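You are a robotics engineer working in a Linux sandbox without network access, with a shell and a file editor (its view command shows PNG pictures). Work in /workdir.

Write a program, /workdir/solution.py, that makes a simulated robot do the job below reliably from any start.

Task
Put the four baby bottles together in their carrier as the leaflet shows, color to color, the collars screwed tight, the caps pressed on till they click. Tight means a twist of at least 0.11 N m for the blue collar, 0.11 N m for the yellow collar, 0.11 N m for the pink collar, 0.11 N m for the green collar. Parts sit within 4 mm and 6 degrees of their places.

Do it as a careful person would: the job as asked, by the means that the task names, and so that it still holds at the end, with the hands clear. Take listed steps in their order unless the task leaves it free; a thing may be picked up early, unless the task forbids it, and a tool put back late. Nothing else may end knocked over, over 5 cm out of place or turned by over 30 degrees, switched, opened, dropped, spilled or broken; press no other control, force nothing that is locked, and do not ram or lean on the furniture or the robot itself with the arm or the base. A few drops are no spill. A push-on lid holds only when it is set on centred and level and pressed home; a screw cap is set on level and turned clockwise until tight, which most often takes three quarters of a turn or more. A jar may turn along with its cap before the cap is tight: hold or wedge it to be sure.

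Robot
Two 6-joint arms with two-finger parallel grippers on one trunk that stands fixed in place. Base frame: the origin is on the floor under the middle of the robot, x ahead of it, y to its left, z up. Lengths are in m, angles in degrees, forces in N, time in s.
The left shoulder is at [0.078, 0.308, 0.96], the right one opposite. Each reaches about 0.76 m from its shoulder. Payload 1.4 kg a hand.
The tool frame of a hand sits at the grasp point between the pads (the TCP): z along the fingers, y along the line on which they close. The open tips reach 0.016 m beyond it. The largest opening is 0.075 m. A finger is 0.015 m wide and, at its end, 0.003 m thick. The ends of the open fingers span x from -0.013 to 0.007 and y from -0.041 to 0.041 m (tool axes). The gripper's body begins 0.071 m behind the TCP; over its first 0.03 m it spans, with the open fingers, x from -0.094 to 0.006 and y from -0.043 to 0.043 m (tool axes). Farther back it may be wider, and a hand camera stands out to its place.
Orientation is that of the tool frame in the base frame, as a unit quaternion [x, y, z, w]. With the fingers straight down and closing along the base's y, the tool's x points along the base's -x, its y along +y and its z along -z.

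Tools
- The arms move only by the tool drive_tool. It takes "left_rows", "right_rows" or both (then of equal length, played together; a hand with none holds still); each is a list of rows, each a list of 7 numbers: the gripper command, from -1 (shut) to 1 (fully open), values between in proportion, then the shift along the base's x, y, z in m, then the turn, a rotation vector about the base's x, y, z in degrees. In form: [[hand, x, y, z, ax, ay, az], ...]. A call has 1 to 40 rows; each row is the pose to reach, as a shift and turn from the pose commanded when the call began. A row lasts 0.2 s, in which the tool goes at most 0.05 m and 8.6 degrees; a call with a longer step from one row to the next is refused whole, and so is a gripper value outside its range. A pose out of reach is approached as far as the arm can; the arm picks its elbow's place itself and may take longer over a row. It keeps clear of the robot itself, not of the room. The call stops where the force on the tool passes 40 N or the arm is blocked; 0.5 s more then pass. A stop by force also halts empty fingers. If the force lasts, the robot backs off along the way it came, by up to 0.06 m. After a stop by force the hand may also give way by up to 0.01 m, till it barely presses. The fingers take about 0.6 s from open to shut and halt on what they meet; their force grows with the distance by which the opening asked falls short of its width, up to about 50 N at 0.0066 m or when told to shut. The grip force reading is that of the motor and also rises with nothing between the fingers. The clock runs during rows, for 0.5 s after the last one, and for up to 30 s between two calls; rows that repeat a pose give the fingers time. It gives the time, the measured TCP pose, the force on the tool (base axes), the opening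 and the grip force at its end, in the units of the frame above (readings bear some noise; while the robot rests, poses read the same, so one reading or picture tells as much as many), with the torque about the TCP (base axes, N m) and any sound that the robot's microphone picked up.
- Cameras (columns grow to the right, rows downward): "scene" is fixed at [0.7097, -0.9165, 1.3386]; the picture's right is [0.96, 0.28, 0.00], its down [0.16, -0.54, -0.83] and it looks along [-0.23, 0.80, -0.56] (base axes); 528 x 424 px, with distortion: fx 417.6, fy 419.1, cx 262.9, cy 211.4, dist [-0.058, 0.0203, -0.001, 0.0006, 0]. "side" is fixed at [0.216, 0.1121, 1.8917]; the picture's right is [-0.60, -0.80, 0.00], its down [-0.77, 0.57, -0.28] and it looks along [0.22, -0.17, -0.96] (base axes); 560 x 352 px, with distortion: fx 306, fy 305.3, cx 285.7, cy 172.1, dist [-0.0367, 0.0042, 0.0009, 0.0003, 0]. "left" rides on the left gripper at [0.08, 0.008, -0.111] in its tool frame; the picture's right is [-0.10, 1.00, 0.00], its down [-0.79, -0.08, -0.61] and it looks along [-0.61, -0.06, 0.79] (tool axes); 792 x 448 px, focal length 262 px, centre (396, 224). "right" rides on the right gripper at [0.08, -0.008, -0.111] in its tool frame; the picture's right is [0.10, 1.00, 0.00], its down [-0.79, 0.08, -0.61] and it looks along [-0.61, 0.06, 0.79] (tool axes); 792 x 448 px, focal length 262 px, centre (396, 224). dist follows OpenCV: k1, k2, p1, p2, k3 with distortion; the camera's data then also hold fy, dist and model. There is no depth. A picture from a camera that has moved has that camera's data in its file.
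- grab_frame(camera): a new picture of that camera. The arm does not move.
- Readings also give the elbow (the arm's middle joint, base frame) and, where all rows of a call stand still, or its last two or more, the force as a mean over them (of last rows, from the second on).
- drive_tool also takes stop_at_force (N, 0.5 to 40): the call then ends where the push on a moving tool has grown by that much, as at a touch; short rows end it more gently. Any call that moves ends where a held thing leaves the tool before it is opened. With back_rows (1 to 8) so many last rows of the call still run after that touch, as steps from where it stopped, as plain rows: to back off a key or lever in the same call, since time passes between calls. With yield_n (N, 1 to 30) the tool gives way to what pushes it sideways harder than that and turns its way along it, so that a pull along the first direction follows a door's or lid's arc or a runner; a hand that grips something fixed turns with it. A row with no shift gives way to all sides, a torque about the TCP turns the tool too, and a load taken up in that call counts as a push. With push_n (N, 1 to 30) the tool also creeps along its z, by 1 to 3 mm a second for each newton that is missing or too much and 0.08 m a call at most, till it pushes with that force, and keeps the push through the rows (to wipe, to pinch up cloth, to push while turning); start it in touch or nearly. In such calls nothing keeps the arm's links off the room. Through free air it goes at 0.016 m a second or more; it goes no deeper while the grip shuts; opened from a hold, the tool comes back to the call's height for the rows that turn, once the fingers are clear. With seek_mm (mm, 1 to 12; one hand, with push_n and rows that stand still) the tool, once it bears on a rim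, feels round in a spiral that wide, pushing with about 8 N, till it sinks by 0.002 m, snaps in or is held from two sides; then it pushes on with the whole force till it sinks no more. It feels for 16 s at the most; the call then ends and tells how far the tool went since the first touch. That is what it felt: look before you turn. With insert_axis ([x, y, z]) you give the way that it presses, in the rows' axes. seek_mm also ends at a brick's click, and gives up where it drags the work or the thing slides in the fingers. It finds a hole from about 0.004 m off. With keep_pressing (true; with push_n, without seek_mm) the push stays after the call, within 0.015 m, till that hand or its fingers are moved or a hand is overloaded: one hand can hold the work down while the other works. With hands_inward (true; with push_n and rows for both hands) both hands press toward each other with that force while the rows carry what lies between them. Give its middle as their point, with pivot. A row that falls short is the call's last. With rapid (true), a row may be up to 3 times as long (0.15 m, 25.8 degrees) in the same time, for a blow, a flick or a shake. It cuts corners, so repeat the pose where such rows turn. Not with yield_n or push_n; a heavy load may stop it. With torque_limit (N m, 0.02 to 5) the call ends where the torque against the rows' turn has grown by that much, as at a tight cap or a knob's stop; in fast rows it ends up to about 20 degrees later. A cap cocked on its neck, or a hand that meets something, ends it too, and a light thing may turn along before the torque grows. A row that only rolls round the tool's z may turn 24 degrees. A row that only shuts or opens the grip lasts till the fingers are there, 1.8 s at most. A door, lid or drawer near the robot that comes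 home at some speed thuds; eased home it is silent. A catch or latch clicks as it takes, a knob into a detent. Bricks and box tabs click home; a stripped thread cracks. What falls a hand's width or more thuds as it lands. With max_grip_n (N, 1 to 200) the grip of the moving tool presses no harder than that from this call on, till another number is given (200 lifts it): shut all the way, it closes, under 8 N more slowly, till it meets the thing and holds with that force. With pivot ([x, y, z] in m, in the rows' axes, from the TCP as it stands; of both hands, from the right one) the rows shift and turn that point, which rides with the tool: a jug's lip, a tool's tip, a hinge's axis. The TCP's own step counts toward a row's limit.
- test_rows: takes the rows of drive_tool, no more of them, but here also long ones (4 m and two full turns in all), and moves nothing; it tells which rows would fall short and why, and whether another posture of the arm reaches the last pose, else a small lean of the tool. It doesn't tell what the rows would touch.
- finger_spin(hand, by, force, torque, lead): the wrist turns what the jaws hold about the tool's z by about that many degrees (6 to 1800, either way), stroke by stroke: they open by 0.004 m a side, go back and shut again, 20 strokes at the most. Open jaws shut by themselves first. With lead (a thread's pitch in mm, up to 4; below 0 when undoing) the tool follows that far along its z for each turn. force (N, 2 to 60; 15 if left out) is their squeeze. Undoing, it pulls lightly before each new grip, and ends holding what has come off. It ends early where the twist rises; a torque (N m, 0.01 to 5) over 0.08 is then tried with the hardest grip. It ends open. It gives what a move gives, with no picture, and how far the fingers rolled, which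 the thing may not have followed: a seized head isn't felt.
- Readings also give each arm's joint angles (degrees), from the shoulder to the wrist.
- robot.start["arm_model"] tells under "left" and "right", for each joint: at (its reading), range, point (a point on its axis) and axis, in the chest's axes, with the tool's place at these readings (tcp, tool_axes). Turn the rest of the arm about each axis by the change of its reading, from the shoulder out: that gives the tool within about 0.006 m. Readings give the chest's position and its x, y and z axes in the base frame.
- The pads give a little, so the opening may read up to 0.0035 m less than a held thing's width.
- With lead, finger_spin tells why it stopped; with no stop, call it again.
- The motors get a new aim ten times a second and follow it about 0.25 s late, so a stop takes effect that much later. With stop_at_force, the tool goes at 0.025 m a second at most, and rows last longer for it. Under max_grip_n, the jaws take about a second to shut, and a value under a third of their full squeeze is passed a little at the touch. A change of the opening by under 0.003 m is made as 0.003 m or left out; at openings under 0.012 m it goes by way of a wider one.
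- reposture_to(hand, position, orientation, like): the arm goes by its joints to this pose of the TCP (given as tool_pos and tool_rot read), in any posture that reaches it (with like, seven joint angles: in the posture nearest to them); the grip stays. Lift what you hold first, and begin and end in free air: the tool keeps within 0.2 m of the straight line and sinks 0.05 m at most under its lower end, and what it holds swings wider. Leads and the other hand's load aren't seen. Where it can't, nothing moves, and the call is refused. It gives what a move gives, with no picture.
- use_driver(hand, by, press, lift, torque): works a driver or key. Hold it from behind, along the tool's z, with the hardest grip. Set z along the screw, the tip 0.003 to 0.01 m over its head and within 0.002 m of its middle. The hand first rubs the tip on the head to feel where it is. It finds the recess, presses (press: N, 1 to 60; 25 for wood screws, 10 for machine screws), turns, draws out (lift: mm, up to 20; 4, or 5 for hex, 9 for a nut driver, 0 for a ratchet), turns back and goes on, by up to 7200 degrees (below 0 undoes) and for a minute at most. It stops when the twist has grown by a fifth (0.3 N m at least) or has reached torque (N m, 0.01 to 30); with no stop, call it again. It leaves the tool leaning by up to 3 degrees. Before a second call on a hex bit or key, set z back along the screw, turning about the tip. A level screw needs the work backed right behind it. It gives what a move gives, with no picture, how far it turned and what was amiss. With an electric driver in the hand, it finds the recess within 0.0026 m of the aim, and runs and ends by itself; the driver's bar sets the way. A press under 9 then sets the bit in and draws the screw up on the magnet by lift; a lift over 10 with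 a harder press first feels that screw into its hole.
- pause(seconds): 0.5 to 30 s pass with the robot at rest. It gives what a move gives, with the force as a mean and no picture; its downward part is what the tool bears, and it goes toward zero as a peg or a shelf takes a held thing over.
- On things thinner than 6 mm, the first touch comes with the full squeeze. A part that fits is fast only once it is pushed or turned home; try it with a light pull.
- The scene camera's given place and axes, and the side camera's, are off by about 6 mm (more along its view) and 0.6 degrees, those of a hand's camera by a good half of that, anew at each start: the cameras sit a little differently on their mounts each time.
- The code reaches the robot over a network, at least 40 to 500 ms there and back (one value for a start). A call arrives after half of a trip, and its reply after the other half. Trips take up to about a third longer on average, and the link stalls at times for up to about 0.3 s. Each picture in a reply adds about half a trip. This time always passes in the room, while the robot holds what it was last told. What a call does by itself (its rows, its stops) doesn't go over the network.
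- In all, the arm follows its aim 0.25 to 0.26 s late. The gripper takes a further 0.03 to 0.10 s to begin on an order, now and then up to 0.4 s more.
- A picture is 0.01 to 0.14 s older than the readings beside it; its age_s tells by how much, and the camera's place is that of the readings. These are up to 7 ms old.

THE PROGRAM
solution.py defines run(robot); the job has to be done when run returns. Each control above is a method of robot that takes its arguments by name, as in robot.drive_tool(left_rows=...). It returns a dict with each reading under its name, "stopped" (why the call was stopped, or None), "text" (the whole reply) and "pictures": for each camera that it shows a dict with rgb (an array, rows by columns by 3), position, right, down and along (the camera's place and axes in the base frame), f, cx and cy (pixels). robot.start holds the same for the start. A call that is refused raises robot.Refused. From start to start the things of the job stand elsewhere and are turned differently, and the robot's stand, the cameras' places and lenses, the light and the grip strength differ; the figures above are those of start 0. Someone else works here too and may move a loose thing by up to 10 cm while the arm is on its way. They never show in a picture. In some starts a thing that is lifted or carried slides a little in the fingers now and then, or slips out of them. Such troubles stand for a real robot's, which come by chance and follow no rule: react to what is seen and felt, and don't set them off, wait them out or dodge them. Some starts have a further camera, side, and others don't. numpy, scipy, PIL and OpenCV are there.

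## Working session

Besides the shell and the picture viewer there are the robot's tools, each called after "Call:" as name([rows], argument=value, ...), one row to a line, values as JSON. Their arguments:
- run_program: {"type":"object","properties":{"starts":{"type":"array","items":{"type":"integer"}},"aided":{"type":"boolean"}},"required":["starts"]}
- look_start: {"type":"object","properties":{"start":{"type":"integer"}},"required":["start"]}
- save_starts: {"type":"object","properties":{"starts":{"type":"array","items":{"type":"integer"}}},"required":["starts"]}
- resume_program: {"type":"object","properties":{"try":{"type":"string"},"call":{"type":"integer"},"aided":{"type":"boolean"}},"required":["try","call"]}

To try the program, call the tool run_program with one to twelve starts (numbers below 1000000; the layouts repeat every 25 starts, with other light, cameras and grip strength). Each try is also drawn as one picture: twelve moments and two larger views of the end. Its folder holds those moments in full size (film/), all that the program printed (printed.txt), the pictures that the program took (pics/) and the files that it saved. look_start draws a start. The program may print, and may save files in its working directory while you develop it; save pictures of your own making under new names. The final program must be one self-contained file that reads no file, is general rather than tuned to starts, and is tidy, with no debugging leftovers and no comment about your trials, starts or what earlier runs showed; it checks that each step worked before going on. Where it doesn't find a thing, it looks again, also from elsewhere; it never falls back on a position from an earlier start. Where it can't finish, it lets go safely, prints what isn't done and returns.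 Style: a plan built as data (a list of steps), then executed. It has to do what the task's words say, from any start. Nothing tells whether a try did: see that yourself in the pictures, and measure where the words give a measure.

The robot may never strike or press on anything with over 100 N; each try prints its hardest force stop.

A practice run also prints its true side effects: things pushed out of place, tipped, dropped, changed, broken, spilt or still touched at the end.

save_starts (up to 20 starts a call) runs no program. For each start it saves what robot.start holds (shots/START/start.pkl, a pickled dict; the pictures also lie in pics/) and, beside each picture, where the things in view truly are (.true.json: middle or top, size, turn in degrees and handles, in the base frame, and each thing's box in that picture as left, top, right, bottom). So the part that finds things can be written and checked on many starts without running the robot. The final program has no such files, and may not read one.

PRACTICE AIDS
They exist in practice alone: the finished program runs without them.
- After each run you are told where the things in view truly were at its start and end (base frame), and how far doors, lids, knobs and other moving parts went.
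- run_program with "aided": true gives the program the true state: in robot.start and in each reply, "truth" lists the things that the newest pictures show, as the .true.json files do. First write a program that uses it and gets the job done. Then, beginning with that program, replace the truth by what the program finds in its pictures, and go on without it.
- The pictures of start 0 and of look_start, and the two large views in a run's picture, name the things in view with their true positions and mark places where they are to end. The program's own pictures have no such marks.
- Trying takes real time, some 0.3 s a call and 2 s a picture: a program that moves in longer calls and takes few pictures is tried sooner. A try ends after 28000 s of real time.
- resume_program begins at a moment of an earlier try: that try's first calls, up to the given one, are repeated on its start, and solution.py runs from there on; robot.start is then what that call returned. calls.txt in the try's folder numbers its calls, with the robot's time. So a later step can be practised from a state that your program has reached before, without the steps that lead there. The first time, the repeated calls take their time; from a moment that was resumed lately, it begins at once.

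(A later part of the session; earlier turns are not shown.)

```bash
cd /workdir && cat src/j_skills.py
```

```text
# ---------------------------------------------------------------- skills

# For the left arm (the right one mirrors them): the tool's position, heading, lean and roll.
SURVEY = (((0.30, 0.47, 0.95), 25, 0, 25), ((0.28, 0.51, 0.96), -25, 0, -35), ((0.42, 0.51, 1.06), 65, 25, 80),
          ((0.24, 0.30, 1.00), -20, 30, 95), ((0.34, 0.08, 0.97), -40, 40, 65), ((0.37, 0.21, 0.97), -100, 45, -30),
          ((0.41, 0.02, 0.96), -90, 20, -10), ((0.49, 0.31, 0.96), -30, 45, -30), ((0.45, 0.02, 1.02), -10, 25, -45),
          ((0.45, 0.05, 0.96), -5, 40, -30), ((0.31, 0.14, 0.98), -15, 45, -85), ((0.44, 0.35, 0.95), 5, 0, -65),
          ((0.40, 0.56, 0.96), 25, 10, -30), ((0.44, 0.58, 0.95), 0, 35, -5))
SQUEEZE = {"carrier": 45, "bottle": 15, "tube": 12, "nipple": 6, "collar": 15, "cap": 12}
# A part that stays so far over its seat (mm) has caught on something.
CAUGHT = {"bottle": 5, "tube": 14, "nipple": 5.5, "collar": 4, "cap": 2.8}
MARGINS = np.array([4, 2, 0.5, -1.5, -3]) * MM
STIR = np.linspace(0, 2 * np.pi, 9)
NOTCH = 6 * DEG
THREAD = 720 * DEG
TIGHT = 0.135
MOST_IDLE = 0.09
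HARDEST = 60
SLIP = 12 * MM
PRESSES = (22, 31)


class Hands:
    """What the arms can do with the things. Only one arm at a time is away from its parking place."""

    def __init__(self, robot):
        self.arms = [Arm(robot, name) for name in ("left", "right")]
        self.world = Workplace(self.arms)
        self.out, self.goal, self.margin, self.surveys = None, None, MARGINS[0], 0

    # ------------------------------------------------------------ getting about and looking

    def park(self):
        if self.out:
            self.out.follow(self.world.route(self.out, self.out.parked, self.out.opening))
            self.out = None

    def travel(self, arm, pose, opening=None):
        if self.out is not arm:
            self.park()
        q, room = arm.solve(pose)
        if room < -1 * DEG:
            raise Hindered(f"a pose is out of the {arm.name} arm's reach")
        self.out, self.goal = arm, pose
        arm.follow(self.world.route(arm, q, max(arm.opening, opening or 0)), opening=opening)

    def survey(self):
        """Pictures of the whole table from both hands, each time from somewhat other places."""
        views, random = [], np.random.default_rng(self.surveys)
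        for arm in sorted(self.arms, key=lambda arm: arm is not self.out):
            for (x, y, z), yaw, pitch, roll in SURVEY:
                pose = tool_pose((x, y * arm.side, z), yaw * arm.side, pitch, roll * arm.side)
                other = nudged(pose, random.uniform([-0.03, -0.04, 0], [0.02, 0.04, 0.02]), random.normal(0, 8 * DEG) * UP)
                with suppress(Hindered):
                    self.travel(arm, other if self.surveys and arm.solve(other)[1] > 3 * DEG else pose, FULL_OPEN)
                    views.append(arm.look())
        self.park()
        self.surveys += 1
        return views

    def looks(self, thing):
        """Pictures of a thing, each from a new side."""
        for arm in sorted(self.arms, key=lambda arm: arm is not self.out):
            for pose in islice(self.world.viewpoints(arm, thing), 3):
                with suppress(Hindered):
                    self.travel(arm, pose, FULL_OPEN)
                    yield arm.look()

    def check_seat(self, part, colour, views, leniency=1.0):
        """See that a part sits on its seat; while the views leave a doubt, look from other sides."""
        more = islice(self.looks(part), 3)
        while not self.world.sits(part, colour, views, leniency):
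            if not (view := next(more, None)):
                raise Failed(f"the {part} does not sit right")
            views = views + [view]

    # ------------------------------------------------------------ mishaps

    def get_clear(self):
        """Draw back from whatever went wrong, and put down what is still held."""
        arm = self.out
        if arm and arm.load:
            arm.shut(SQUEEZE[arm.load.kind])
            if arm.opening < 3 * MM:
                arm.load.pose, arm.load = None, None
        if arm:
            self.back_off(arm)
        if arm and arm.astray:
            arm.resync()
        if arm and arm.load:
            self.set_aside(arm)

    def back_off(self, arm):
        """Raise the hand till it has room; empty fingers open first."""
        if not arm.load and arm.grip == -1:
            arm.open_to(min(arm.opening + 0.012, FULL_OPEN))
        q, room = arm.solve(shift(z=np.arange(0, 0.15, 0.01)) @ arm.pose)
        reached = np.logical_and.accumulate(np.r_[True, room[1:] > -0.5 * DEG])
        top = np.minimum(self.world.travel_room(arm, q[reached], arm.opening), 0.015).argmax()
        if top:
            arm.follow(q[1:top + 1], 0.4)

    def set_aside(self, arm):
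        """Put the load down wherever there is room, even if it cannot be seen well; failing that, straight below."""
        grasp = present_grasp(arm)
        for leaning_too, margin in product((False, True), MARGINS[::2]):
            for _, spot in resting_spots(self.world, arm.load, leaning_too):
                if stop := stop_at(self.world, arm, arm.load, spot, grasp, margin):
                    with suppress(Hindered):
                        self.travel(arm, stop.hover)
                        arm.slide(nudged(stop.pose, 0.01 * unit(stop.lane)), 0.3)
                        arm.slide(stop.pose, 0.12, learn=False)
                        return self.release(arm, stop, stop.pose @ arm.hold)
        q, room = arm.solve(shift(z=-np.arange(0, 0.4, 0.004)) @ arm.pose)
        free = np.logical_and.accumulate((room > 0) & (self.world.travel_room(arm, q, arm.opening) > 0))
        arm.follow(q[:max(free.sum(), 1)], 0.3)
        self.release(arm, Stop(arm.pose, min(arm.width + 0.016, FULL_OPEN), 0, 0.03 * UP), arm.pose @ arm.hold)

    # ------------------------------------------------------------ picking and placing

    def ends(self, thing, spot):
        return End(self.world, thing, spot, self.margin)

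    def take(self, move):
        """Look at a thing from close by, grip it and lift it."""
        arm, thing, stop, world = move.arm, move.thing, move.stop, self.world
        self.travel(arm, stop.hover, stop.opening)
        hold, axis = invert(stop.pose) @ thing.pose, thing.pose[:3, 2].copy()
        world.sight(thing, [arm.look()])
        pose = thing.pose @ invert(hold)
        if np.linalg.norm(pose[:3, 3] - stop.pose[:3, 3]) > 6 * MM or angle_between(thing.pose[:3, 2], axis) > 6 * DEG:
            world.move(thing, world.grounded(thing))
            raise Hindered(f"the {thing} lies a little differently")
        hover, near = nudged(pose, stop.lane), nudged(pose, 0.018 * unit(stop.lane))
        arm.follow(arm.line(hover) + arm.line(near, hover), 0.45)
        arm.settle(near, 1.5 * MM, tries=1, onward=pose)
        arm.slide(pose, 0.15)
        arm.settle(pose, 2.2 * MM, tries=1)
        arm.shut(SQUEEZE[thing.kind])
        least = max(move.grasp.width - 7.5 * MM, 2.5 * MM)
        if not least * (0.5 if thing.kind == "nipple" else 1) < arm.opening < move.grasp.width + 5 * MM:
            arm.open_to(stop.opening)
            arm.slide(hover, 0.4)
            self.see_resting(arm, thing)
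            raise Hindered(f"the fingers did not get hold of the {thing}")
        arm.load, arm.width = thing, move.grasp.width
        arm.hold = arm.first_hold = shift(*(invert(arm.pose) @ pose)[:3, 3] * [1, 0, 1]) @ hold
        world.fast.discard(thing)
        arm.slide(hover, 0.4)
        if thing.kind == "nipple" and 3 * MM < arm.opening < 0.82 * arm.width:
            raise Failed(f"the {thing} is squashed in the fingers")
        world.sight_load(arm, arm.look())

    def see_resting(self, arm, thing):
        self.world.sight(thing, [arm.look()])
        self.world.move(thing, self.world.grounded(thing))

    def aim(self, arm, spot):
        """Look at the load and at what it goes onto, or at the carrier if that is hidden."""
        view = arm.look()
        self.world.sight_load(arm, view)
        if spot.base and not self.world.sight(spot.base[0], [view]):
            self.world.sight(spot.base[-1], [view])

    def line_up(self, arm, spot):
        """Bring the load over a spot; returns the stop there and the load's turn about its axis."""
        for _ in range(3):
            stop = next(filter(None, (stop_at(self.world, arm, arm.load, spot, present_grasp(arm), margin)
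                                      for margin in self.margin - np.array([0, 2, 4.5]) * MM)), None)
            if stop is None:
                raise Hindered(f"the {arm.load} cannot be set down as it is held")
            spin = invert(spot.pose) @ stop.pose @ arm.hold
            self.travel(arm, stop.hover)
            self.aim(arm, spot)
            change = invert(stop.pose) @ spot.pose @ spin @ invert(arm.hold)
            if np.linalg.norm(change[:3, 3]) < 5 * MM and np.linalg.norm(rotvec_of(change)) < 4 * DEG:
                break
        return stop, spin

    def lay(self, arm, spot):
        """Set the load down at a spot and let go. The camera is least sure of depth, so new tries vary that."""
        def tool(height):
            beside = farther * unit(np.cross(stop.pose[:3, 1], UP))
            return nudged(spot.pose @ spin @ invert(arm.hold), unit(stop.lane) * height + beside)

        for farther in np.array([0, 1.8, -1.8, 0]) * MM:
            stop, spin = self.line_up(arm, spot)
            top = np.linalg.norm(stop.lane)
            entry = min(top, DEPTHS[arm.load.kind][1] * MM) if spot.base else 0.012
            arm.follow(arm.line(tool(top)) + arm.line(tool(entry), tool(top)), 0.35)
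            if not spot.base:
                arm.settle(tool(entry), 1.5 * MM, tries=1, onward=tool(0))
                arm.slide(tool(-2 * MM), 0.12, learn=False)
            if not spot.base or self.insert(arm, spot, tool, entry):
                return self.release(arm, stop, spot.pose @ spin)
            arm.slide(nudged(arm.pose, stop.lane), 0.3, learn=False)
            self.aim(arm, spot)
        raise Failed(f"the {arm.load} does not go onto its seat")

    def insert(self, arm, spot, tool, entry):
        """Lower the load onto its seat, stirring it a little where it catches; returns whether it got there."""
        def miss():
            pose = invert(spot.pose) @ arm.pose @ arm.hold
            return pose[2, 3] / MM, np.hypot(*pose[:2, 3]) / MM, angle_between(pose[:3, 2], UP) / DEG

        kind = arm.load.kind
        self.aim(arm, spot)
        arm.settle(tool(entry), tries=2, onward=tool(0))
        arm.slide(tool(-4 * MM), 0.12, learn=False)
        for radius in (1.5 * MM, 3 * MM):
            rise, aside, _ = miss()
            if rise > 2.2 and aside < 10:
                circle = shift(*radius * np.array([np.cos(STIR), np.sin(STIR)])) @ tool(-5 * MM)
                arm.follow(arm.solve(np.r_[circle, [tool(-5 * MM)]])[0], 0.04, learn=False)
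        if miss()[0] > CAUGHT[kind]:
            return False
        if kind == "tube":
            return True
        with suppress(Failed):
            self.aim(arm, spot)
        rise, aside, tilt = miss()
        return rise < CAUGHT[kind] + 3 and aside < 5 and tilt < 10

    def release(self, arm, stop, pose):
        """Leave the load at a pose and draw back along the lane."""
        hover = nudged(arm.pose, stop.lane)
        arm.open_to(stop.opening)
        self.world.move(arm.load, pose)
        arm.load = None
        arm.slide(hover, 0.4)

    def shunt(self, move, spot):
        """Put a thing down somewhere else, and see how it came to rest."""
        self.take(move)
        self.lay(move.arm, spot)
        self.see_resting(move.arm, move.thing)

    # ------------------------------------------------------------ working on a bottle

    def hover_over(self, arm, bottle, pose, opening):
        """Come to hover over a pose (the bottle's axes) and look at the bottle; returns the lane."""
        heights = np.arange(0.03, 0.075, 0.01)
        rooms = arm.solve(bottle.pose @ shift(z=heights) @ pose)[1]
        lane = heights[np.argmax(np.minimum(rooms, 3 * DEG) + 0.01 * heights)] * UP
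        self.travel(arm, nudged(bottle.pose @ pose, lane), opening)
        self.world.sight(bottle, [arm.look()])
        return lane

    def stroke(self, stack, pushes):
        """The arm, and the tool's poses on the bottle a notch apart, for the longest clockwise turn of a collar."""
        options, count = [], round(2 * np.pi / NOTCH)
        for arm, lean in product(self.arms, (0, 7.5, 15, 22.5)):
            grip = leaning(lean, (SEATS["collar"][1] + 3.5 + 3 * np.sin(lean * DEG)) * MM)
            poses = turn(2, -np.arange(count) * NOTCH) @ grip
            (q, room), (_, above), (sunk, _) = (arm.solve(stack[0].pose @ shift(z=z) @ poses) for z in (0, 0.03, -SLIP))
            clear = np.min(self.world.clearance(arm, q, 0.06, stack[-1], stack)
                           + self.world.clearance(arm, sunk, 0.05, stack[-1], stack)[:1], 0)
            good = (room > 3 * DEG) & (above > 0) & (clear > self.margin - 3 * MM)
            for push in pushes:
                good &= self.world.can_push(arm, stack[0].pose @ poses, 0.05, push)
            runs = [np.logical_and.accumulate(np.roll(good, -first)).sum() for first in range(count)]
            options.append((max(runs) - lean / 2, arm, np.roll(poses, -np.argmax(runs), 0)[:max(runs)]))
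        _, arm, poses = max(options, key=itemgetter(0))
        if len(poses) < 7:
            raise Cramped(f"no hand has room to turn the {stack[-1]}")
        return arm, poses

    def tighten(self, arm, poses, pushes):
        """Turn a collar stroke by stroke till its twist rises; returns that twist and the notch at which it ended.

        The first push keeps the bottle from turning along on the way, the second once the thread is used up."""
        turned, idle, twists = 0.0, [], []
        while True:
            arm.shut(HARDEST)
            if abs(arm.opening - 2 * SHAPES["collar"].radius) > 5 * MM:
                raise Failed("the fingers did not get hold of the collar")
            push, notch, twist, slipped = pushes[0], 0, 0.0, False
            arm.bear(poses[[0] * 4], np.outer([0.35, 0.7, 1, 1], push))
            while notch < len(poses) - 1 and twist < TIGHT and not slipped:
                late = turned > THREAD
                push, part = pushes[int(late)], poses[notch:notch + (7 if late or turned < THREAD / 3 else 12)]
                arm.bear(np.r_[part, part[-1:]], push)
                miss = (arm.pose - part[-1])[:3, 3]
                if np.hypot(*miss[:2]) > (15 if late else 10) * MM or abs(arm.moment[2]) > 0.5:
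                    raise Failed("the hand met something as it turned")
                slipped = -miss[2] > (SLIP if late else 0.75 * SLIP)
                notch, turned = notch + len(part) - 1, turned + (len(part) - 1) * NOTCH
                (twists if late else idle).append(arm.moment[2])
                twist = np.mean(twists[-3:]) - min(np.median(idle[:8]), MOST_IDLE) if len(twists) >= 3 else 0.0
            arm.bear(poses[[notch] * 4], np.outer([0.65, 0.3, 0, 0], push))
            arm.open_to(0.06)
            if twist >= TIGHT or turned > 2 * THREAD:
                return twist, notch
            arm.follow(arm.solve(poses[notch::-1])[0])

    # ------------------------------------------------------------ the steps of the plan

    def explore(self, kind, colour):
        """Calibrate the arms and find the things."""
        for arm in self.arms:
            arm.follow([arm.parked])
        views = self.survey()
        self.world.learn_room(views, calibrate(self.arms, views))

    def fetch(self, kind, colour):
        """Stand the carrier where both arms work on it well."""
        world = self.world
        if world.carrier.pose is None:
            raise Failed("the carrier is not to be seen")
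        present = carrier_costs(world, world.carrier, world.carrier.pose[None])[0]
        start = self.ends(world.carrier, Spot(world.carrier.pose))
        for cost, spot in carrier_spots(world, world.carrier):
            if cost < present - 1.5 and (move := cheapest_move(start, self.ends(world.carrier, spot))):
                return self.shunt(move, spot)
        if present > 8:
            raise Cramped("the carrier cannot be brought within reach")

    def put(self, kind, colour):
        """Put a part on its seat, if need be after laying it down in a handier way."""
        world, seat = self.world, self.world.seat(kind, colour)
        parts = [part for part in world.loose(kind, colour) if part.pose is not None]
        if not parts or world.carrier.pose is None:
            raise Failed(f"the {kind} or the carrier is not to be seen")
        pairs = [(self.ends(part, world.spot_of(part)), self.ends(part, seat)) for part in parts]
        move = None
        for pair in sorted(pairs, key=lambda pair: least_costs(*pair).min()):
            move = cheapest_move(*pair, move.cost if move else np.inf) or move
        if move is None or move.cost > 7:
            options = (option for pair in pairs for option in islice(shunts(world, *pair, self.margin), 8))
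            first, spot, onward = min(options, key=lambda option: option[0].cost + min(option[2], 20),
                                      default=(None, None, None))
            if first and (move is None or max(first.cost, onward) < move.cost - 1.5):
                self.shunt(first, spot)
                move = cheapest_move(self.ends(first.thing, world.spot_of(first.thing)), self.ends(first.thing, seat))
        if move is None:
            raise Cramped(f"no grasp brings the {kind} to its seat")
        self.take(move)
        move.arm.heard = ""
        self.lay(move.arm, seat)
        move.thing.clicked = move.arm.clicked
        self.check_seat(move.thing, colour, [move.arm.look()])
        world.stacks[colour].append(move.thing)

    def screw(self, kind, colour):
        """Screw a collar tight."""
        world, stack = self.world, self.world.stacks[colour]
        bottle, collar = stack[0], stack[-1]
        along = world.carrier.pose[:3, 0]
        pushes = (-20 * UP, -28 * UP + 6 * along * np.sign((world.carrier.middle - bottle.middle) @ along))
        arm, poses = self.stroke(stack, pushes)
        middle = len(poses) // 2
        lane = self.hover_over(arm, bottle, poses[middle], 0.06)
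        poses = bottle.pose @ poses
        arm.slide(poses[middle], 0.3)
        arm.follow(arm.solve(poses[middle::-1])[0])
        twist, notch = self.tighten(arm, poses, pushes)
        arm.follow(arm.solve(poses[np.linspace(notch, middle, abs(notch - middle) + 1).astype(int)])[0])
        arm.slide(nudged(poses[middle], lane), 0.4)
        if twist >= TIGHT:
            world.fast.add(collar)
        self.check_seat(collar, colour, [arm.look()])
        if twist < TIGHT:
            raise Hindered(f"the {collar} took a twist of only {twist:.2f} N m")

    def press(self, kind, colour):
        """Press on the middle of a cap with the fingertips till it clicks."""
        world, stack, options = self.world, self.world.stacks[colour], []
        bottle, cap = stack[0], stack[-1]
        for arm, lean in product(self.arms, np.arange(0, 38, 7.5)):
            poses = (shift(z=SEATS[kind][0] * MM + cap.shape.height) @ SPINS @ turn(1, np.pi - lean * DEG)
                     @ shift(-6 * MM * (lean > 0), 0, -16.5 * MM))
            costs = np.max([reach_costs(world, arm, bottle.pose @ shift(z=z) @ poses, self.margin)[1]
                            for z in (0, 0.03)], 0)
            clear = world.clearance(arm, arm.solve(bottle.pose @ poses)[0], 0.01, cap, stack)[0]
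            costs += (lean / 30) ** 2 + np.where(clear > self.margin, 0, np.inf)
            costs[~world.can_push(arm, bottle.pose @ poses, 0.01, -PRESSES[-1] * UP)] = np.inf
            options.append((costs.min(), arm, poses[costs.argmin()]))
        cost, arm, pose = min(options, key=itemgetter(0))
        if np.isinf(cost):
            raise Cramped(f"no hand has room to press the {cap}")
        lane = self.hover_over(arm, bottle, pose, 0.03)
        pose = bottle.pose @ pose
        arm.slide(nudged(pose, 8 * MM * UP), 0.35, opening=0.01)
        arm.settle(nudged(pose, 8 * MM * UP), 1.5 * MM, tries=1, onward=pose)
        arm.heard = ""
        arm.slide(pose, 0.1, learn=False)
        for force in PRESSES:
            if not arm.clicked:
                arm.bear(np.array([pose] * 8), np.outer(np.minimum(np.linspace(0.3, 1.3, 8), 1), -force * UP))
        if arm.clicked or cap.clicked:
            world.fast.add(cap)
        arm.bear(np.array([pose] * 4), np.outer([14, 7, 0, 0], -UP))
        arm.slide(nudged(pose, lane), 0.35, opening=0.06)
        self.check_seat(cap, colour, [arm.look()])
        if cap not in world.fast:
            stack.pop()
            raise Hindered(f"the {cap} did not click and has to be set on anew")

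    def inspect(self, kind, colour):
        """See that the finished bottles stand in the carrier as they should."""
        views = list(islice(self.looks(self.world.carrier), 3))
        for colour, stack in self.world.stacks.items():
            for part in stack[:1] + stack[-1:]:
                self.check_seat(part, colour, views, 1.3)
```

```bash
cd /workdir && cat src/i_world.py
```

```text
# ---------------------------------------------------------------- the workplace

TABLE_HEIGHT = 0.74
SEARCH_BOX = np.array([[0.12, -0.66, TABLE_HEIGHT], [0.86, 0.86, TABLE_HEIGHT + 0.136]])
SEARCH_ORDER = (("carrier", "cap"), ("board", "bottle"), ("collar", "tube"), ("nipple",))
PLAIN = {"tube": "teal", "nipple": "beige"}
# Over the bottle's foot (mm): where each part comes to rest, and where it ends once it is screwed or pressed home.
SEATS = {"bottle": (0, 0), "tube": (18.4, 18.4), "nipple": (120, 120), "collar": (113, 107), "cap": (122, 120)}
# How far over its seat a part is clear of the others, and how far over it the last look is taken (mm).
DEPTHS = {"bottle": (34, 34), "tube": (107, 32), "nipple": (20, 19), "collar": (57, 15), "cap": (48, 12)}
WELL_FLOOR = 4 * MM
SEEN = 0.33
FEW_EDGES = 60


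class Workplace(Scene):
    """Knows where the things are, and keeps that up to date from pictures."""

    def __init__(self, arms):
        super().__init__(arms, TABLE_HEIGHT)
        self.carrier, self.boards = Thing("carrier", "white"), [Thing("board", "wood"), Thing("board", "wood")]
        self.parts = [Thing(kind, PLAIN.get(kind, colour)) for kind in PARTS for colour in COLOURS]
        self.things = [self.carrier, *self.boards, *self.parts]
        self.stacks, self.fast = {colour: [] for colour in COLOURS}, set()
        self.floor = self.tabletop = self.cluttered = None

    def seat(self, kind, colour, home=False):
        """Where a part goes in the bottle of a colour."""
        below, depth = self.stacks[colour][:PARTS.index(kind)], DEPTHS[kind][0] * MM
        if kind == "bottle":
            return Spot(shift(*self.carrier.shape.places[COLOURS.index(colour)] + WELL_FLOOR * UP), [self.carrier], depth)
        return Spot(shift(z=SEATS[kind][home] * MM), below + [self.carrier], depth)

    def spot_of(self, thing):
        """Where a thing lies: in the open, or on one of the bottles."""
        for stack in self.stacks.values():
            if stack and thing not in stack and np.hypot(*(thing.middle - stack[0].middle)[:2]) < 0.02:
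                return Spot(invert(stack[0].pose) @ thing.pose, stack + [self.carrier])
        return Spot(thing.pose)

    def loose(self, kind, colour):
        """The parts that could go into the bottle of a colour next."""
        return [part for part in self.parts if part.kind == kind and part.colour == PLAIN.get(kind, colour)
                and not any(part in stack for stack in self.stacks.values())]

    def riders(self, thing):
        if thing is self.carrier:
            return [part for stack in self.stacks.values() for part in stack]
        return next((stack[1:] for stack in self.stacks.values() if stack[:1] == [thing]), [])

    def move(self, thing, pose):
        for rider in self.riders(thing):
            rider.pose = rigid(pose @ invert(thing.pose) @ rider.pose)
        thing.pose = rigid(pose)

    def ground_under(self, points):
        """The height of the table or a board under points."""
        ground = np.full(len(points), self.table)
        for board in self.boards:
            if board.pose is not None:
                over = (np.abs(apply(invert(board.pose), points)[:, :2]) < board.shape.half[:2]).all(1)
                ground[over] += 2 * board.shape.half[2]
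        return ground

    def height_of(self, thing, pose):
        """How far a thing at a pose would float over the ground."""
        points = apply(pose, thing.shape.surface(3 * MM)[0])
        return (points[:, 2] - self.ground_under(points)).min() if thing.kind in PARTS else pose[2, 3] - self.table

    def grounded(self, thing):
        """A thing's pose, put right by how it can rest: set down if it nearly does, and straight on flat ground."""
        pose, middle = thing.pose, shift(*thing.shape.middle)
        points = apply(pose, thing.shape.surface(6 * MM)[0])
        propped = thing.kind in PARTS and (np.ptp(self.ground_under(points)) > 0
                                           or self.distances(points, self.standing(thing))[0].min() < 2 * MM)
        change = min((tilt * DEG - thing.tilt for tilt in (0, LYING.get(thing.kind, 0), 180)), key=abs)
        if abs(change) * thing.shape.reach < (1.5 if propped else 12) * MM:
            pose = nudged(pose @ middle, rotvec=change * unit(np.cross(UP, pose[:3, 2]))) @ invert(middle)
        height = self.height_of(thing, pose)
        return nudged(pose, -height * UP) if -0.012 < height < (0.004 if propped else 0.008) else pose

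    def on_floor(self, picture, points):
        """The values of a map of the floor at points."""
        cells = np.round((points[..., :2] - self.floor[0, 0, :2]) / Votes.CELL).astype(int)
        return picture[cells[..., 1].clip(0, picture.shape[0] - 1), cells[..., 0].clip(0, picture.shape[1] - 1)]

    def floor_room(self, mover, boards=False):
        """Maps of the distance to the nearest thing, and to the nearest edge of the table or a board."""
        things, edges = np.ones_like(self.tabletop), cv2.erode(self.tabletop, np.ones((5, 5)))
        things[(np.abs(self.floor[..., :2]) < PLATFORM[:2] + 0.03).all(-1) | self.cluttered] = 0
        for thing in self.standing(mover, *self.riders(mover)):
            points = apply(thing.pose, thing.shape.surface(6 * MM)[0])
            outline = cv2.convexHull(np.round((points - self.floor[0, 0])[:, :2] / Votes.CELL).astype(np.int32))
            if thing.kind == "board":
                cv2.drawContours(edges, [outline], 0, 0, cv2.FILLED if boards else 1)
            else:
                cv2.fillConvexPoly(things, outline, 0)
        return [cv2.distanceTransform(free, cv2.DIST_L2, 5) * Votes.CELL for free in (things, edges)]

    def learn_room(self, views, points):
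        """Note the tabletop, the leaflet and whatever else stands about, from the first survey."""
        for arm in self.arms:
            arm.palette = learn_palette([view for view in views if view.arm is arm], self.table)
        votes = Votes(views, SEARCH_BOX[0], SEARCH_BOX[1] - 0.132 * UP)
        bare = cv2.morphologyEx(np.uint8(votes.share[TABLE, 0] > 55), cv2.MORPH_OPEN, np.ones((4, 4)))
        self.floor = votes.floor
        self.tabletop = cv2.fillConvexPoly(np.zeros_like(bare), cv2.convexHull(cv2.findNonZero(bare)), 1)
        self.locate(views)
        self.things = [thing for thing in self.things if thing.kind != "leaflet"]
        self.things.append(leaflet_among(points, self.table, views))
        apart, ground = self.distances(points, self.standing())
        for arm in self.arms:
            apart = np.minimum(apart, KDTree(arm_balls(arm.root, arm.parked, FULL_OPEN)[0]).query(points)[0] - 0.06)
        points = points[(apart > 0.025) & (ground > 0.02) & (points[:, 0] > PLATFORM[0] + 0.03)]
        crowded = KDTree(points).query_ball_point(points, 0.05, return_length=True) >= 4
        self.clutter = KDTree(np.r_[points[crowded], np.zeros((1, 3))])
        self.cluttered = self.clutter.query(self.floor + 0.03 * UP, distance_upper_bound=0.04)[0] < 1

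    def hints(self, thing):
        """Poses off the ground at which a part may be."""
        pegs = [peg.pose for peg in self.standing() if peg.kind == "peg" and thing.kind == "tube"]
        return pegs + [self.seat(thing.kind, colour).pose for colour, stack in self.stacks.items()
                       if PARTS[len(stack):][:1] == (thing.kind,) and self.carrier.pose is not None]

    def find(self, things, votes, effort):
        """Search for things that look alike; those that are not borne out stay lost."""
        allowed = cv2.dilate(self.tabletop, np.ones((11, 11))) > 0
        trials = [replace(thing) for thing in things]
        search(trials, votes, self.standing(*things, *self.riders(things[0])), allowed, self.hints(things[0]), effort)
        for thing, trial in zip(things, trials):
            if trial.pose is not None and trial.worth > (SURE if thing.kind in PARTS and effort == 1 else 0.2):
                thing.pose = trial.pose if thing.pose is None else thing.pose
                self.move(thing, trial.pose)
                self.move(thing, self.grounded(thing))

    def locate(self, views):
        """Search the views for the things whose places are not known."""
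        for effort, kinds in product((1, 3), SEARCH_ORDER):
            lost = [thing for thing in self.things if thing.pose is None and thing.kind in kinds]
            votes = Votes(views, *SEARCH_BOX, self.standing()) if lost else None
            for _, alike in groupby(lost, key=str):
                alike = list(alike)
                self.find(alike, votes, effort)
                if alike[0].kind == "board" and alike[0].pose is not None:
                    self.things = [thing for thing in self.things if thing.kind != "peg"]
                    self.things += pegs_on([b for b in self.boards if b.pose is not None], views, self.standing())

    def review(self, views):
        """Check the known things against new views, and search for those that are gone."""
        if self.carrier.pose is not None:
            worth, pose = polished(self.carrier, self.carrier.pose, views, self.standing())
            if worth > 0.2:
                self.move(self.carrier, pose)
                self.move(self.carrier, self.grounded(self.carrier))
            else:
                self.find([self.carrier], Votes(views, *SEARCH_BOX), 3)
        for colour, stack in self.stacks.items():
            while stack and not self.sits(stack[-1], colour, views, 1.5):
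                stack.pop()
        for thing in self.standing(self.carrier, *self.riders(self.carrier)):
            if thing.kind in (*PARTS, "board"):
                worth, thing.pose = polished(thing, thing.pose, views, self.standing())
                thing.pose = self.grounded(thing) if worth > (0.3 if thing.kind in PARTS else 0.2) else None
        self.locate(views)
        for kind, (colour, stack) in product(PARTS, self.stacks.items()):
            if len(stack) == PARTS.index(kind) and self.carrier.pose is not None:
                seat = self.seat(kind, colour).pose
                stack += [part for part in self.loose(kind, colour) if part.pose is not None
                          and np.linalg.norm((part.pose - seat)[:3, 3]) < 0.01 and self.sits(part, colour, views)][:1]
        self.fast &= set(self.riders(self.carrier))

    def fit(self, thing, views, leeway, moves):
        """The best fit of a thing with its riders; if the first is poor, more set out from other poses."""
        others = self.standing() + [arm.load for arm in self.arms if arm.load]
        riders, middle, best, worth = self.riders(thing), shift(*thing.shape.middle), None, -np.inf
        others = [other for other in others if other is not thing and other not in riders]
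        for move in [np.zeros(6), *moves]:
            motion = nudged(thing.pose @ middle, move[:3], move[3:]) @ invert(thing.pose @ middle)
            members = [replace(member, pose=motion @ member.pose) for member in [thing, *riders]]
            fit = fit_edges(members[0], views, others, leeway, 4, 9, members[1:])
            fit.support *= fit.edges / (fit.edges + 8)
            distance = np.linalg.norm(apply(fit.pose, thing.shape.middle) - thing.middle)
            doubt = min(distance / (7 * MM), 1) / np.sqrt(fit.edges + 1)
            if fit.support - doubt > worth + 0.02:
                best, worth = fit, fit.support - doubt
            if best.support > (0.6 if thing.kind == "tube" else 0.5):
                break
        return best

    def shown(self, thing, views):
        """How many edge points of a thing and its riders the views would show."""
        others = self.standing() + [arm.load for arm in self.arms if arm.load]
        return sum(len(joint_contour(view, thing, self.riders(thing), others)[0]) for view in views)

    def sight(self, thing, views):
        """Correct a standing thing's pose from near views, unless they show too little of it."""
        if self.shown(thing, views) < FEW_EDGES:
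            return False
        upright, middle = thing.tilt < 2.5 * DEG, shift(*thing.shape.middle)
        if upright:
            self.move(thing, nudged(thing.pose @ middle, rotvec=np.cross(thing.pose[:3, 2], UP)) @ invert(middle))
        tilt = (0.3 if upright else 2.5) * DEG
        moves = [[size * np.cos(angle), size * np.sin(angle), 0, 0, 0, 0]
                 for size in (3.5 * MM, 7 * MM) for angle in np.arange(6) * 60 * DEG + 150 * size]
        fit = self.fit(thing, views, [2.5 * MM, 2.5 * MM, 1 * MM, tilt, tilt, 2.5 * DEG], moves)
        if fit.support < SEEN:
            raise Failed(f"the {thing} is not where it was")
        self.move(thing, fit.pose)
        return True

    def sight_load(self, arm, view):
        """Correct how a hand holds its load, which may have slid or swung between the pads.

        A small change along the camera's ray is as likely the picture's error, and is taken only in part."""
        axes = np.kron(np.eye(2), view.tool[:3, :3])
        leeway = axes @ np.diag([3 * MM, 1 * MM, 3 * MM, 2 * DEG, 6 * DEG, 2 * DEG]) ** 2 @ axes.T
        arm.load.pose = view.tool @ arm.hold
        lever = apply(arm.hold, arm.load.shape.middle)
        slips = np.random.default_rng(0).normal(0, np.geomspace(0.5, 4, 90)[:, None] * [3 * MM, 3 * MM, 7 * DEG])
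        moves = [axes @ np.r_[[x, 0, z] + np.cross([0, swing, 0], lever), 0, swing, 0] for x, z, swing in slips]
        fit = self.fit(arm.load, [view], leeway, moves)
        if fit.support < SEEN:
            raise Failed(f"the {arm.load} does not show in the fingers as it should")
        seen, expected = (apply(pose, arm.load.shape.middle) for pose in (fit.pose, view.tool @ arm.first_hold))
        ray = unit(seen - view.eye)
        depth = (expected - seen) @ ray
        arm.load.pose = nudged(fit.pose, 0.6 * ray * depth / (1 + (depth / (4.5 * MM)) ** 4))
        arm.hold = invert(view.tool) @ arm.load.pose

    def sits(self, part, colour, views, leniency=1.0):
        """Whether the views show a part on its seat; if so, it is taken to be just there."""
        low, high = SEATS[part.kind][1] * MM, SEATS[part.kind][part in self.fast] * MM
        base = self.seat(part.kind, colour).base[0]
        with suppress(Failed):
            self.sight(base, best_views(base, views, self.standing(*self.riders(base)), 4))
        seat, others = self.seat(part.kind, colour, True).pose, self.standing(part)
        trials = [replace(part, pose=seat @ shift(z=rise)) for rise in np.arange(0, high - low + MM, 3 * MM)]
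        views = best_views(trials[0], views, others, 6)
        fit = max((fit_edges(trial, views, others, [2 * MM] * 3 + [3 * DEG] * 3, 3, 9) for trial in trials),
                  key=attrgetter("support"))
        miss = apply(invert(seat) @ fit.pose, part.shape.middle) - part.shape.middle
        rise = np.clip(miss[2], 0, high - low)
        error = max(np.abs(miss - rise * UP).max() / (3 * MM), angle_between(fit.pose[:3, 2], seat[:3, 2]) / (5 * DEG))
        if fit.edges < FEW_EDGES or fit.support * leniency < SEEN or error > leniency:
            return False
        part.pose = seat @ shift(*miss[:2] * (part.kind == "bottle"), rise)
        return True

    def viewpoints(self, arm, thing):
        """Poses from which a hand's camera sees a thing well, the handiest first, each from a new side."""
        heading = np.arctan2(*(thing.middle - arm.root[:3, 3])[1::-1]) / DEG
        poses = np.array([tool_pose((0, 0, 0), heading + swing, lean, roll)
                          for swing, lean, roll in product((0, -40, 40), (10, 30, 50), (0, -50, 50))])
        cameras = poses @ arm.mount
        rays = cameras[:, :3, :3] @ unit([0, -0.35, 1])
        poses[:, :3, 3] = thing.middle - (0.22 + thing.shape.reach) * rays - cameras[:, :3, 3]
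        q, costs = reach_costs(self, arm, poses, 4 * MM)
        costs += np.where(self.travel_room(arm, q, FULL_OPEN) > 0.015, np.abs(rays[:, 2] + 0.7), np.inf)
        points = apply(thing.pose, thing.shape.surface(thing.shape.reach / 2)[0])
        for k in np.flatnonzero(np.isfinite(costs)):
            eye = (poses[k] @ arm.mount)[:3, 3]
            costs[k] += 4 * sum(blocked(other, eye, points, 0).mean() for other in self.standing(thing)
                                if other.kind in PARTS and other not in self.riders(thing))
        while np.isfinite(costs).any():
            yield poses[costs.argmin()]
            costs[rays @ rays[costs.argmin()] > np.cos(25 * DEG)] = np.inf
```

```bash
cd /workdir && cat src/k_run.py
```

```text
# ---------------------------------------------------------------- the plan

@dataclass(frozen=True)
class Step:
    """A skill of Hands and what it is used on."""
    action: str
    kind: str
    colour: str = ""

    def __str__(self):
        return " ".join(filter(None, (self.action, "the", self.colour, self.kind)))


# The leaflet's order. Within one kind of part the colours may come in any order.
PLAN = [
    Step("explore", "workplace"),
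    Step("fetch", "carrier"),
    *(Step("put", kind, colour) for kind in ("bottle", "tube", "nipple") for colour in COLOURS),
    *(Step(action, "collar", colour) for colour in COLOURS for action in ("put", "screw")),
    *(Step(action, "cap", colour) for colour in COLOURS for action in ("put", "press")),
    Step("inspect", "bottles"),
]
TRIES = 9
MISHAPS = 40


class Job:
    """Takes the steps in their order; one that fails is tried again after the others of its kind."""

    def __init__(self, robot):
        self.hands = Hands(robot)
        self.taken, self.failures, self.cramped = set(), Counter(), Counter()

    def is_done(self, step):
        """Steps on a bottle count as done only as long as their part is known to be in place."""
        if not step.colour:
            return step in self.taken
        part = self.hands.world.stacks[step.colour][PARTS.index(step.kind):][:1]
        return bool(part) and (step.action == "put" or part[0] in self.hands.world.fast)

    def next_step(self):
        due, colours = [], set()
        for step in PLAN:
            if not self.is_done(step) and step.colour not in colours:
                colours |= {step.colour} - {""}
                if self.failures[step] < TRIES:
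                    due.append(step)
                elif step.action == "explore":
                    return None
        return min((step for step in due if step.kind == due[0].kind), key=self.failures.__getitem__, default=None)

    def work(self):
        hands, tangled, unsure = self.hands, False, False
        while self.failures.total() < MISHAPS:
            step = None
            try:
                if tangled:
                    hands.get_clear()
                if unsure and PLAN[0] in self.taken:
                    hands.world.review(hands.survey())
                tangled = unsure = False
                if not (step := self.next_step()):
                    return
                hands.margin = MARGINS[min(self.cramped[step], len(MARGINS) - 1)]
                getattr(hands, step.action)(step.kind, step.colour)
                self.taken.add(step)
            except Failed as trouble:
                print(f"Could not {step or 'recover'}: {trouble}.")
                self.failures[step] += 1
                self.cramped[step] += isinstance(trouble, Cramped)
                if hands.out and not isinstance(trouble, Cramped):
                    hands.out.shunned.append(hands.goal)
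                tangled = True
                unsure |= not isinstance(trouble, Hindered) or any(arm.load for arm in hands.arms)

    def finish(self):
        """Let go, take the hands out of the way and tell what is not done."""
        for action in (self.hands.get_clear, self.hands.park):
            with suppress(Failed):
                action()
        undone = [str(step) for step in PLAN if not self.is_done(step)]
        print("Not done: " + "; ".join(undone) + "." if undone else "All four bottles are put together.")


def run(robot):
    job = Job(robot)
    job.work()
    job.finish()
```

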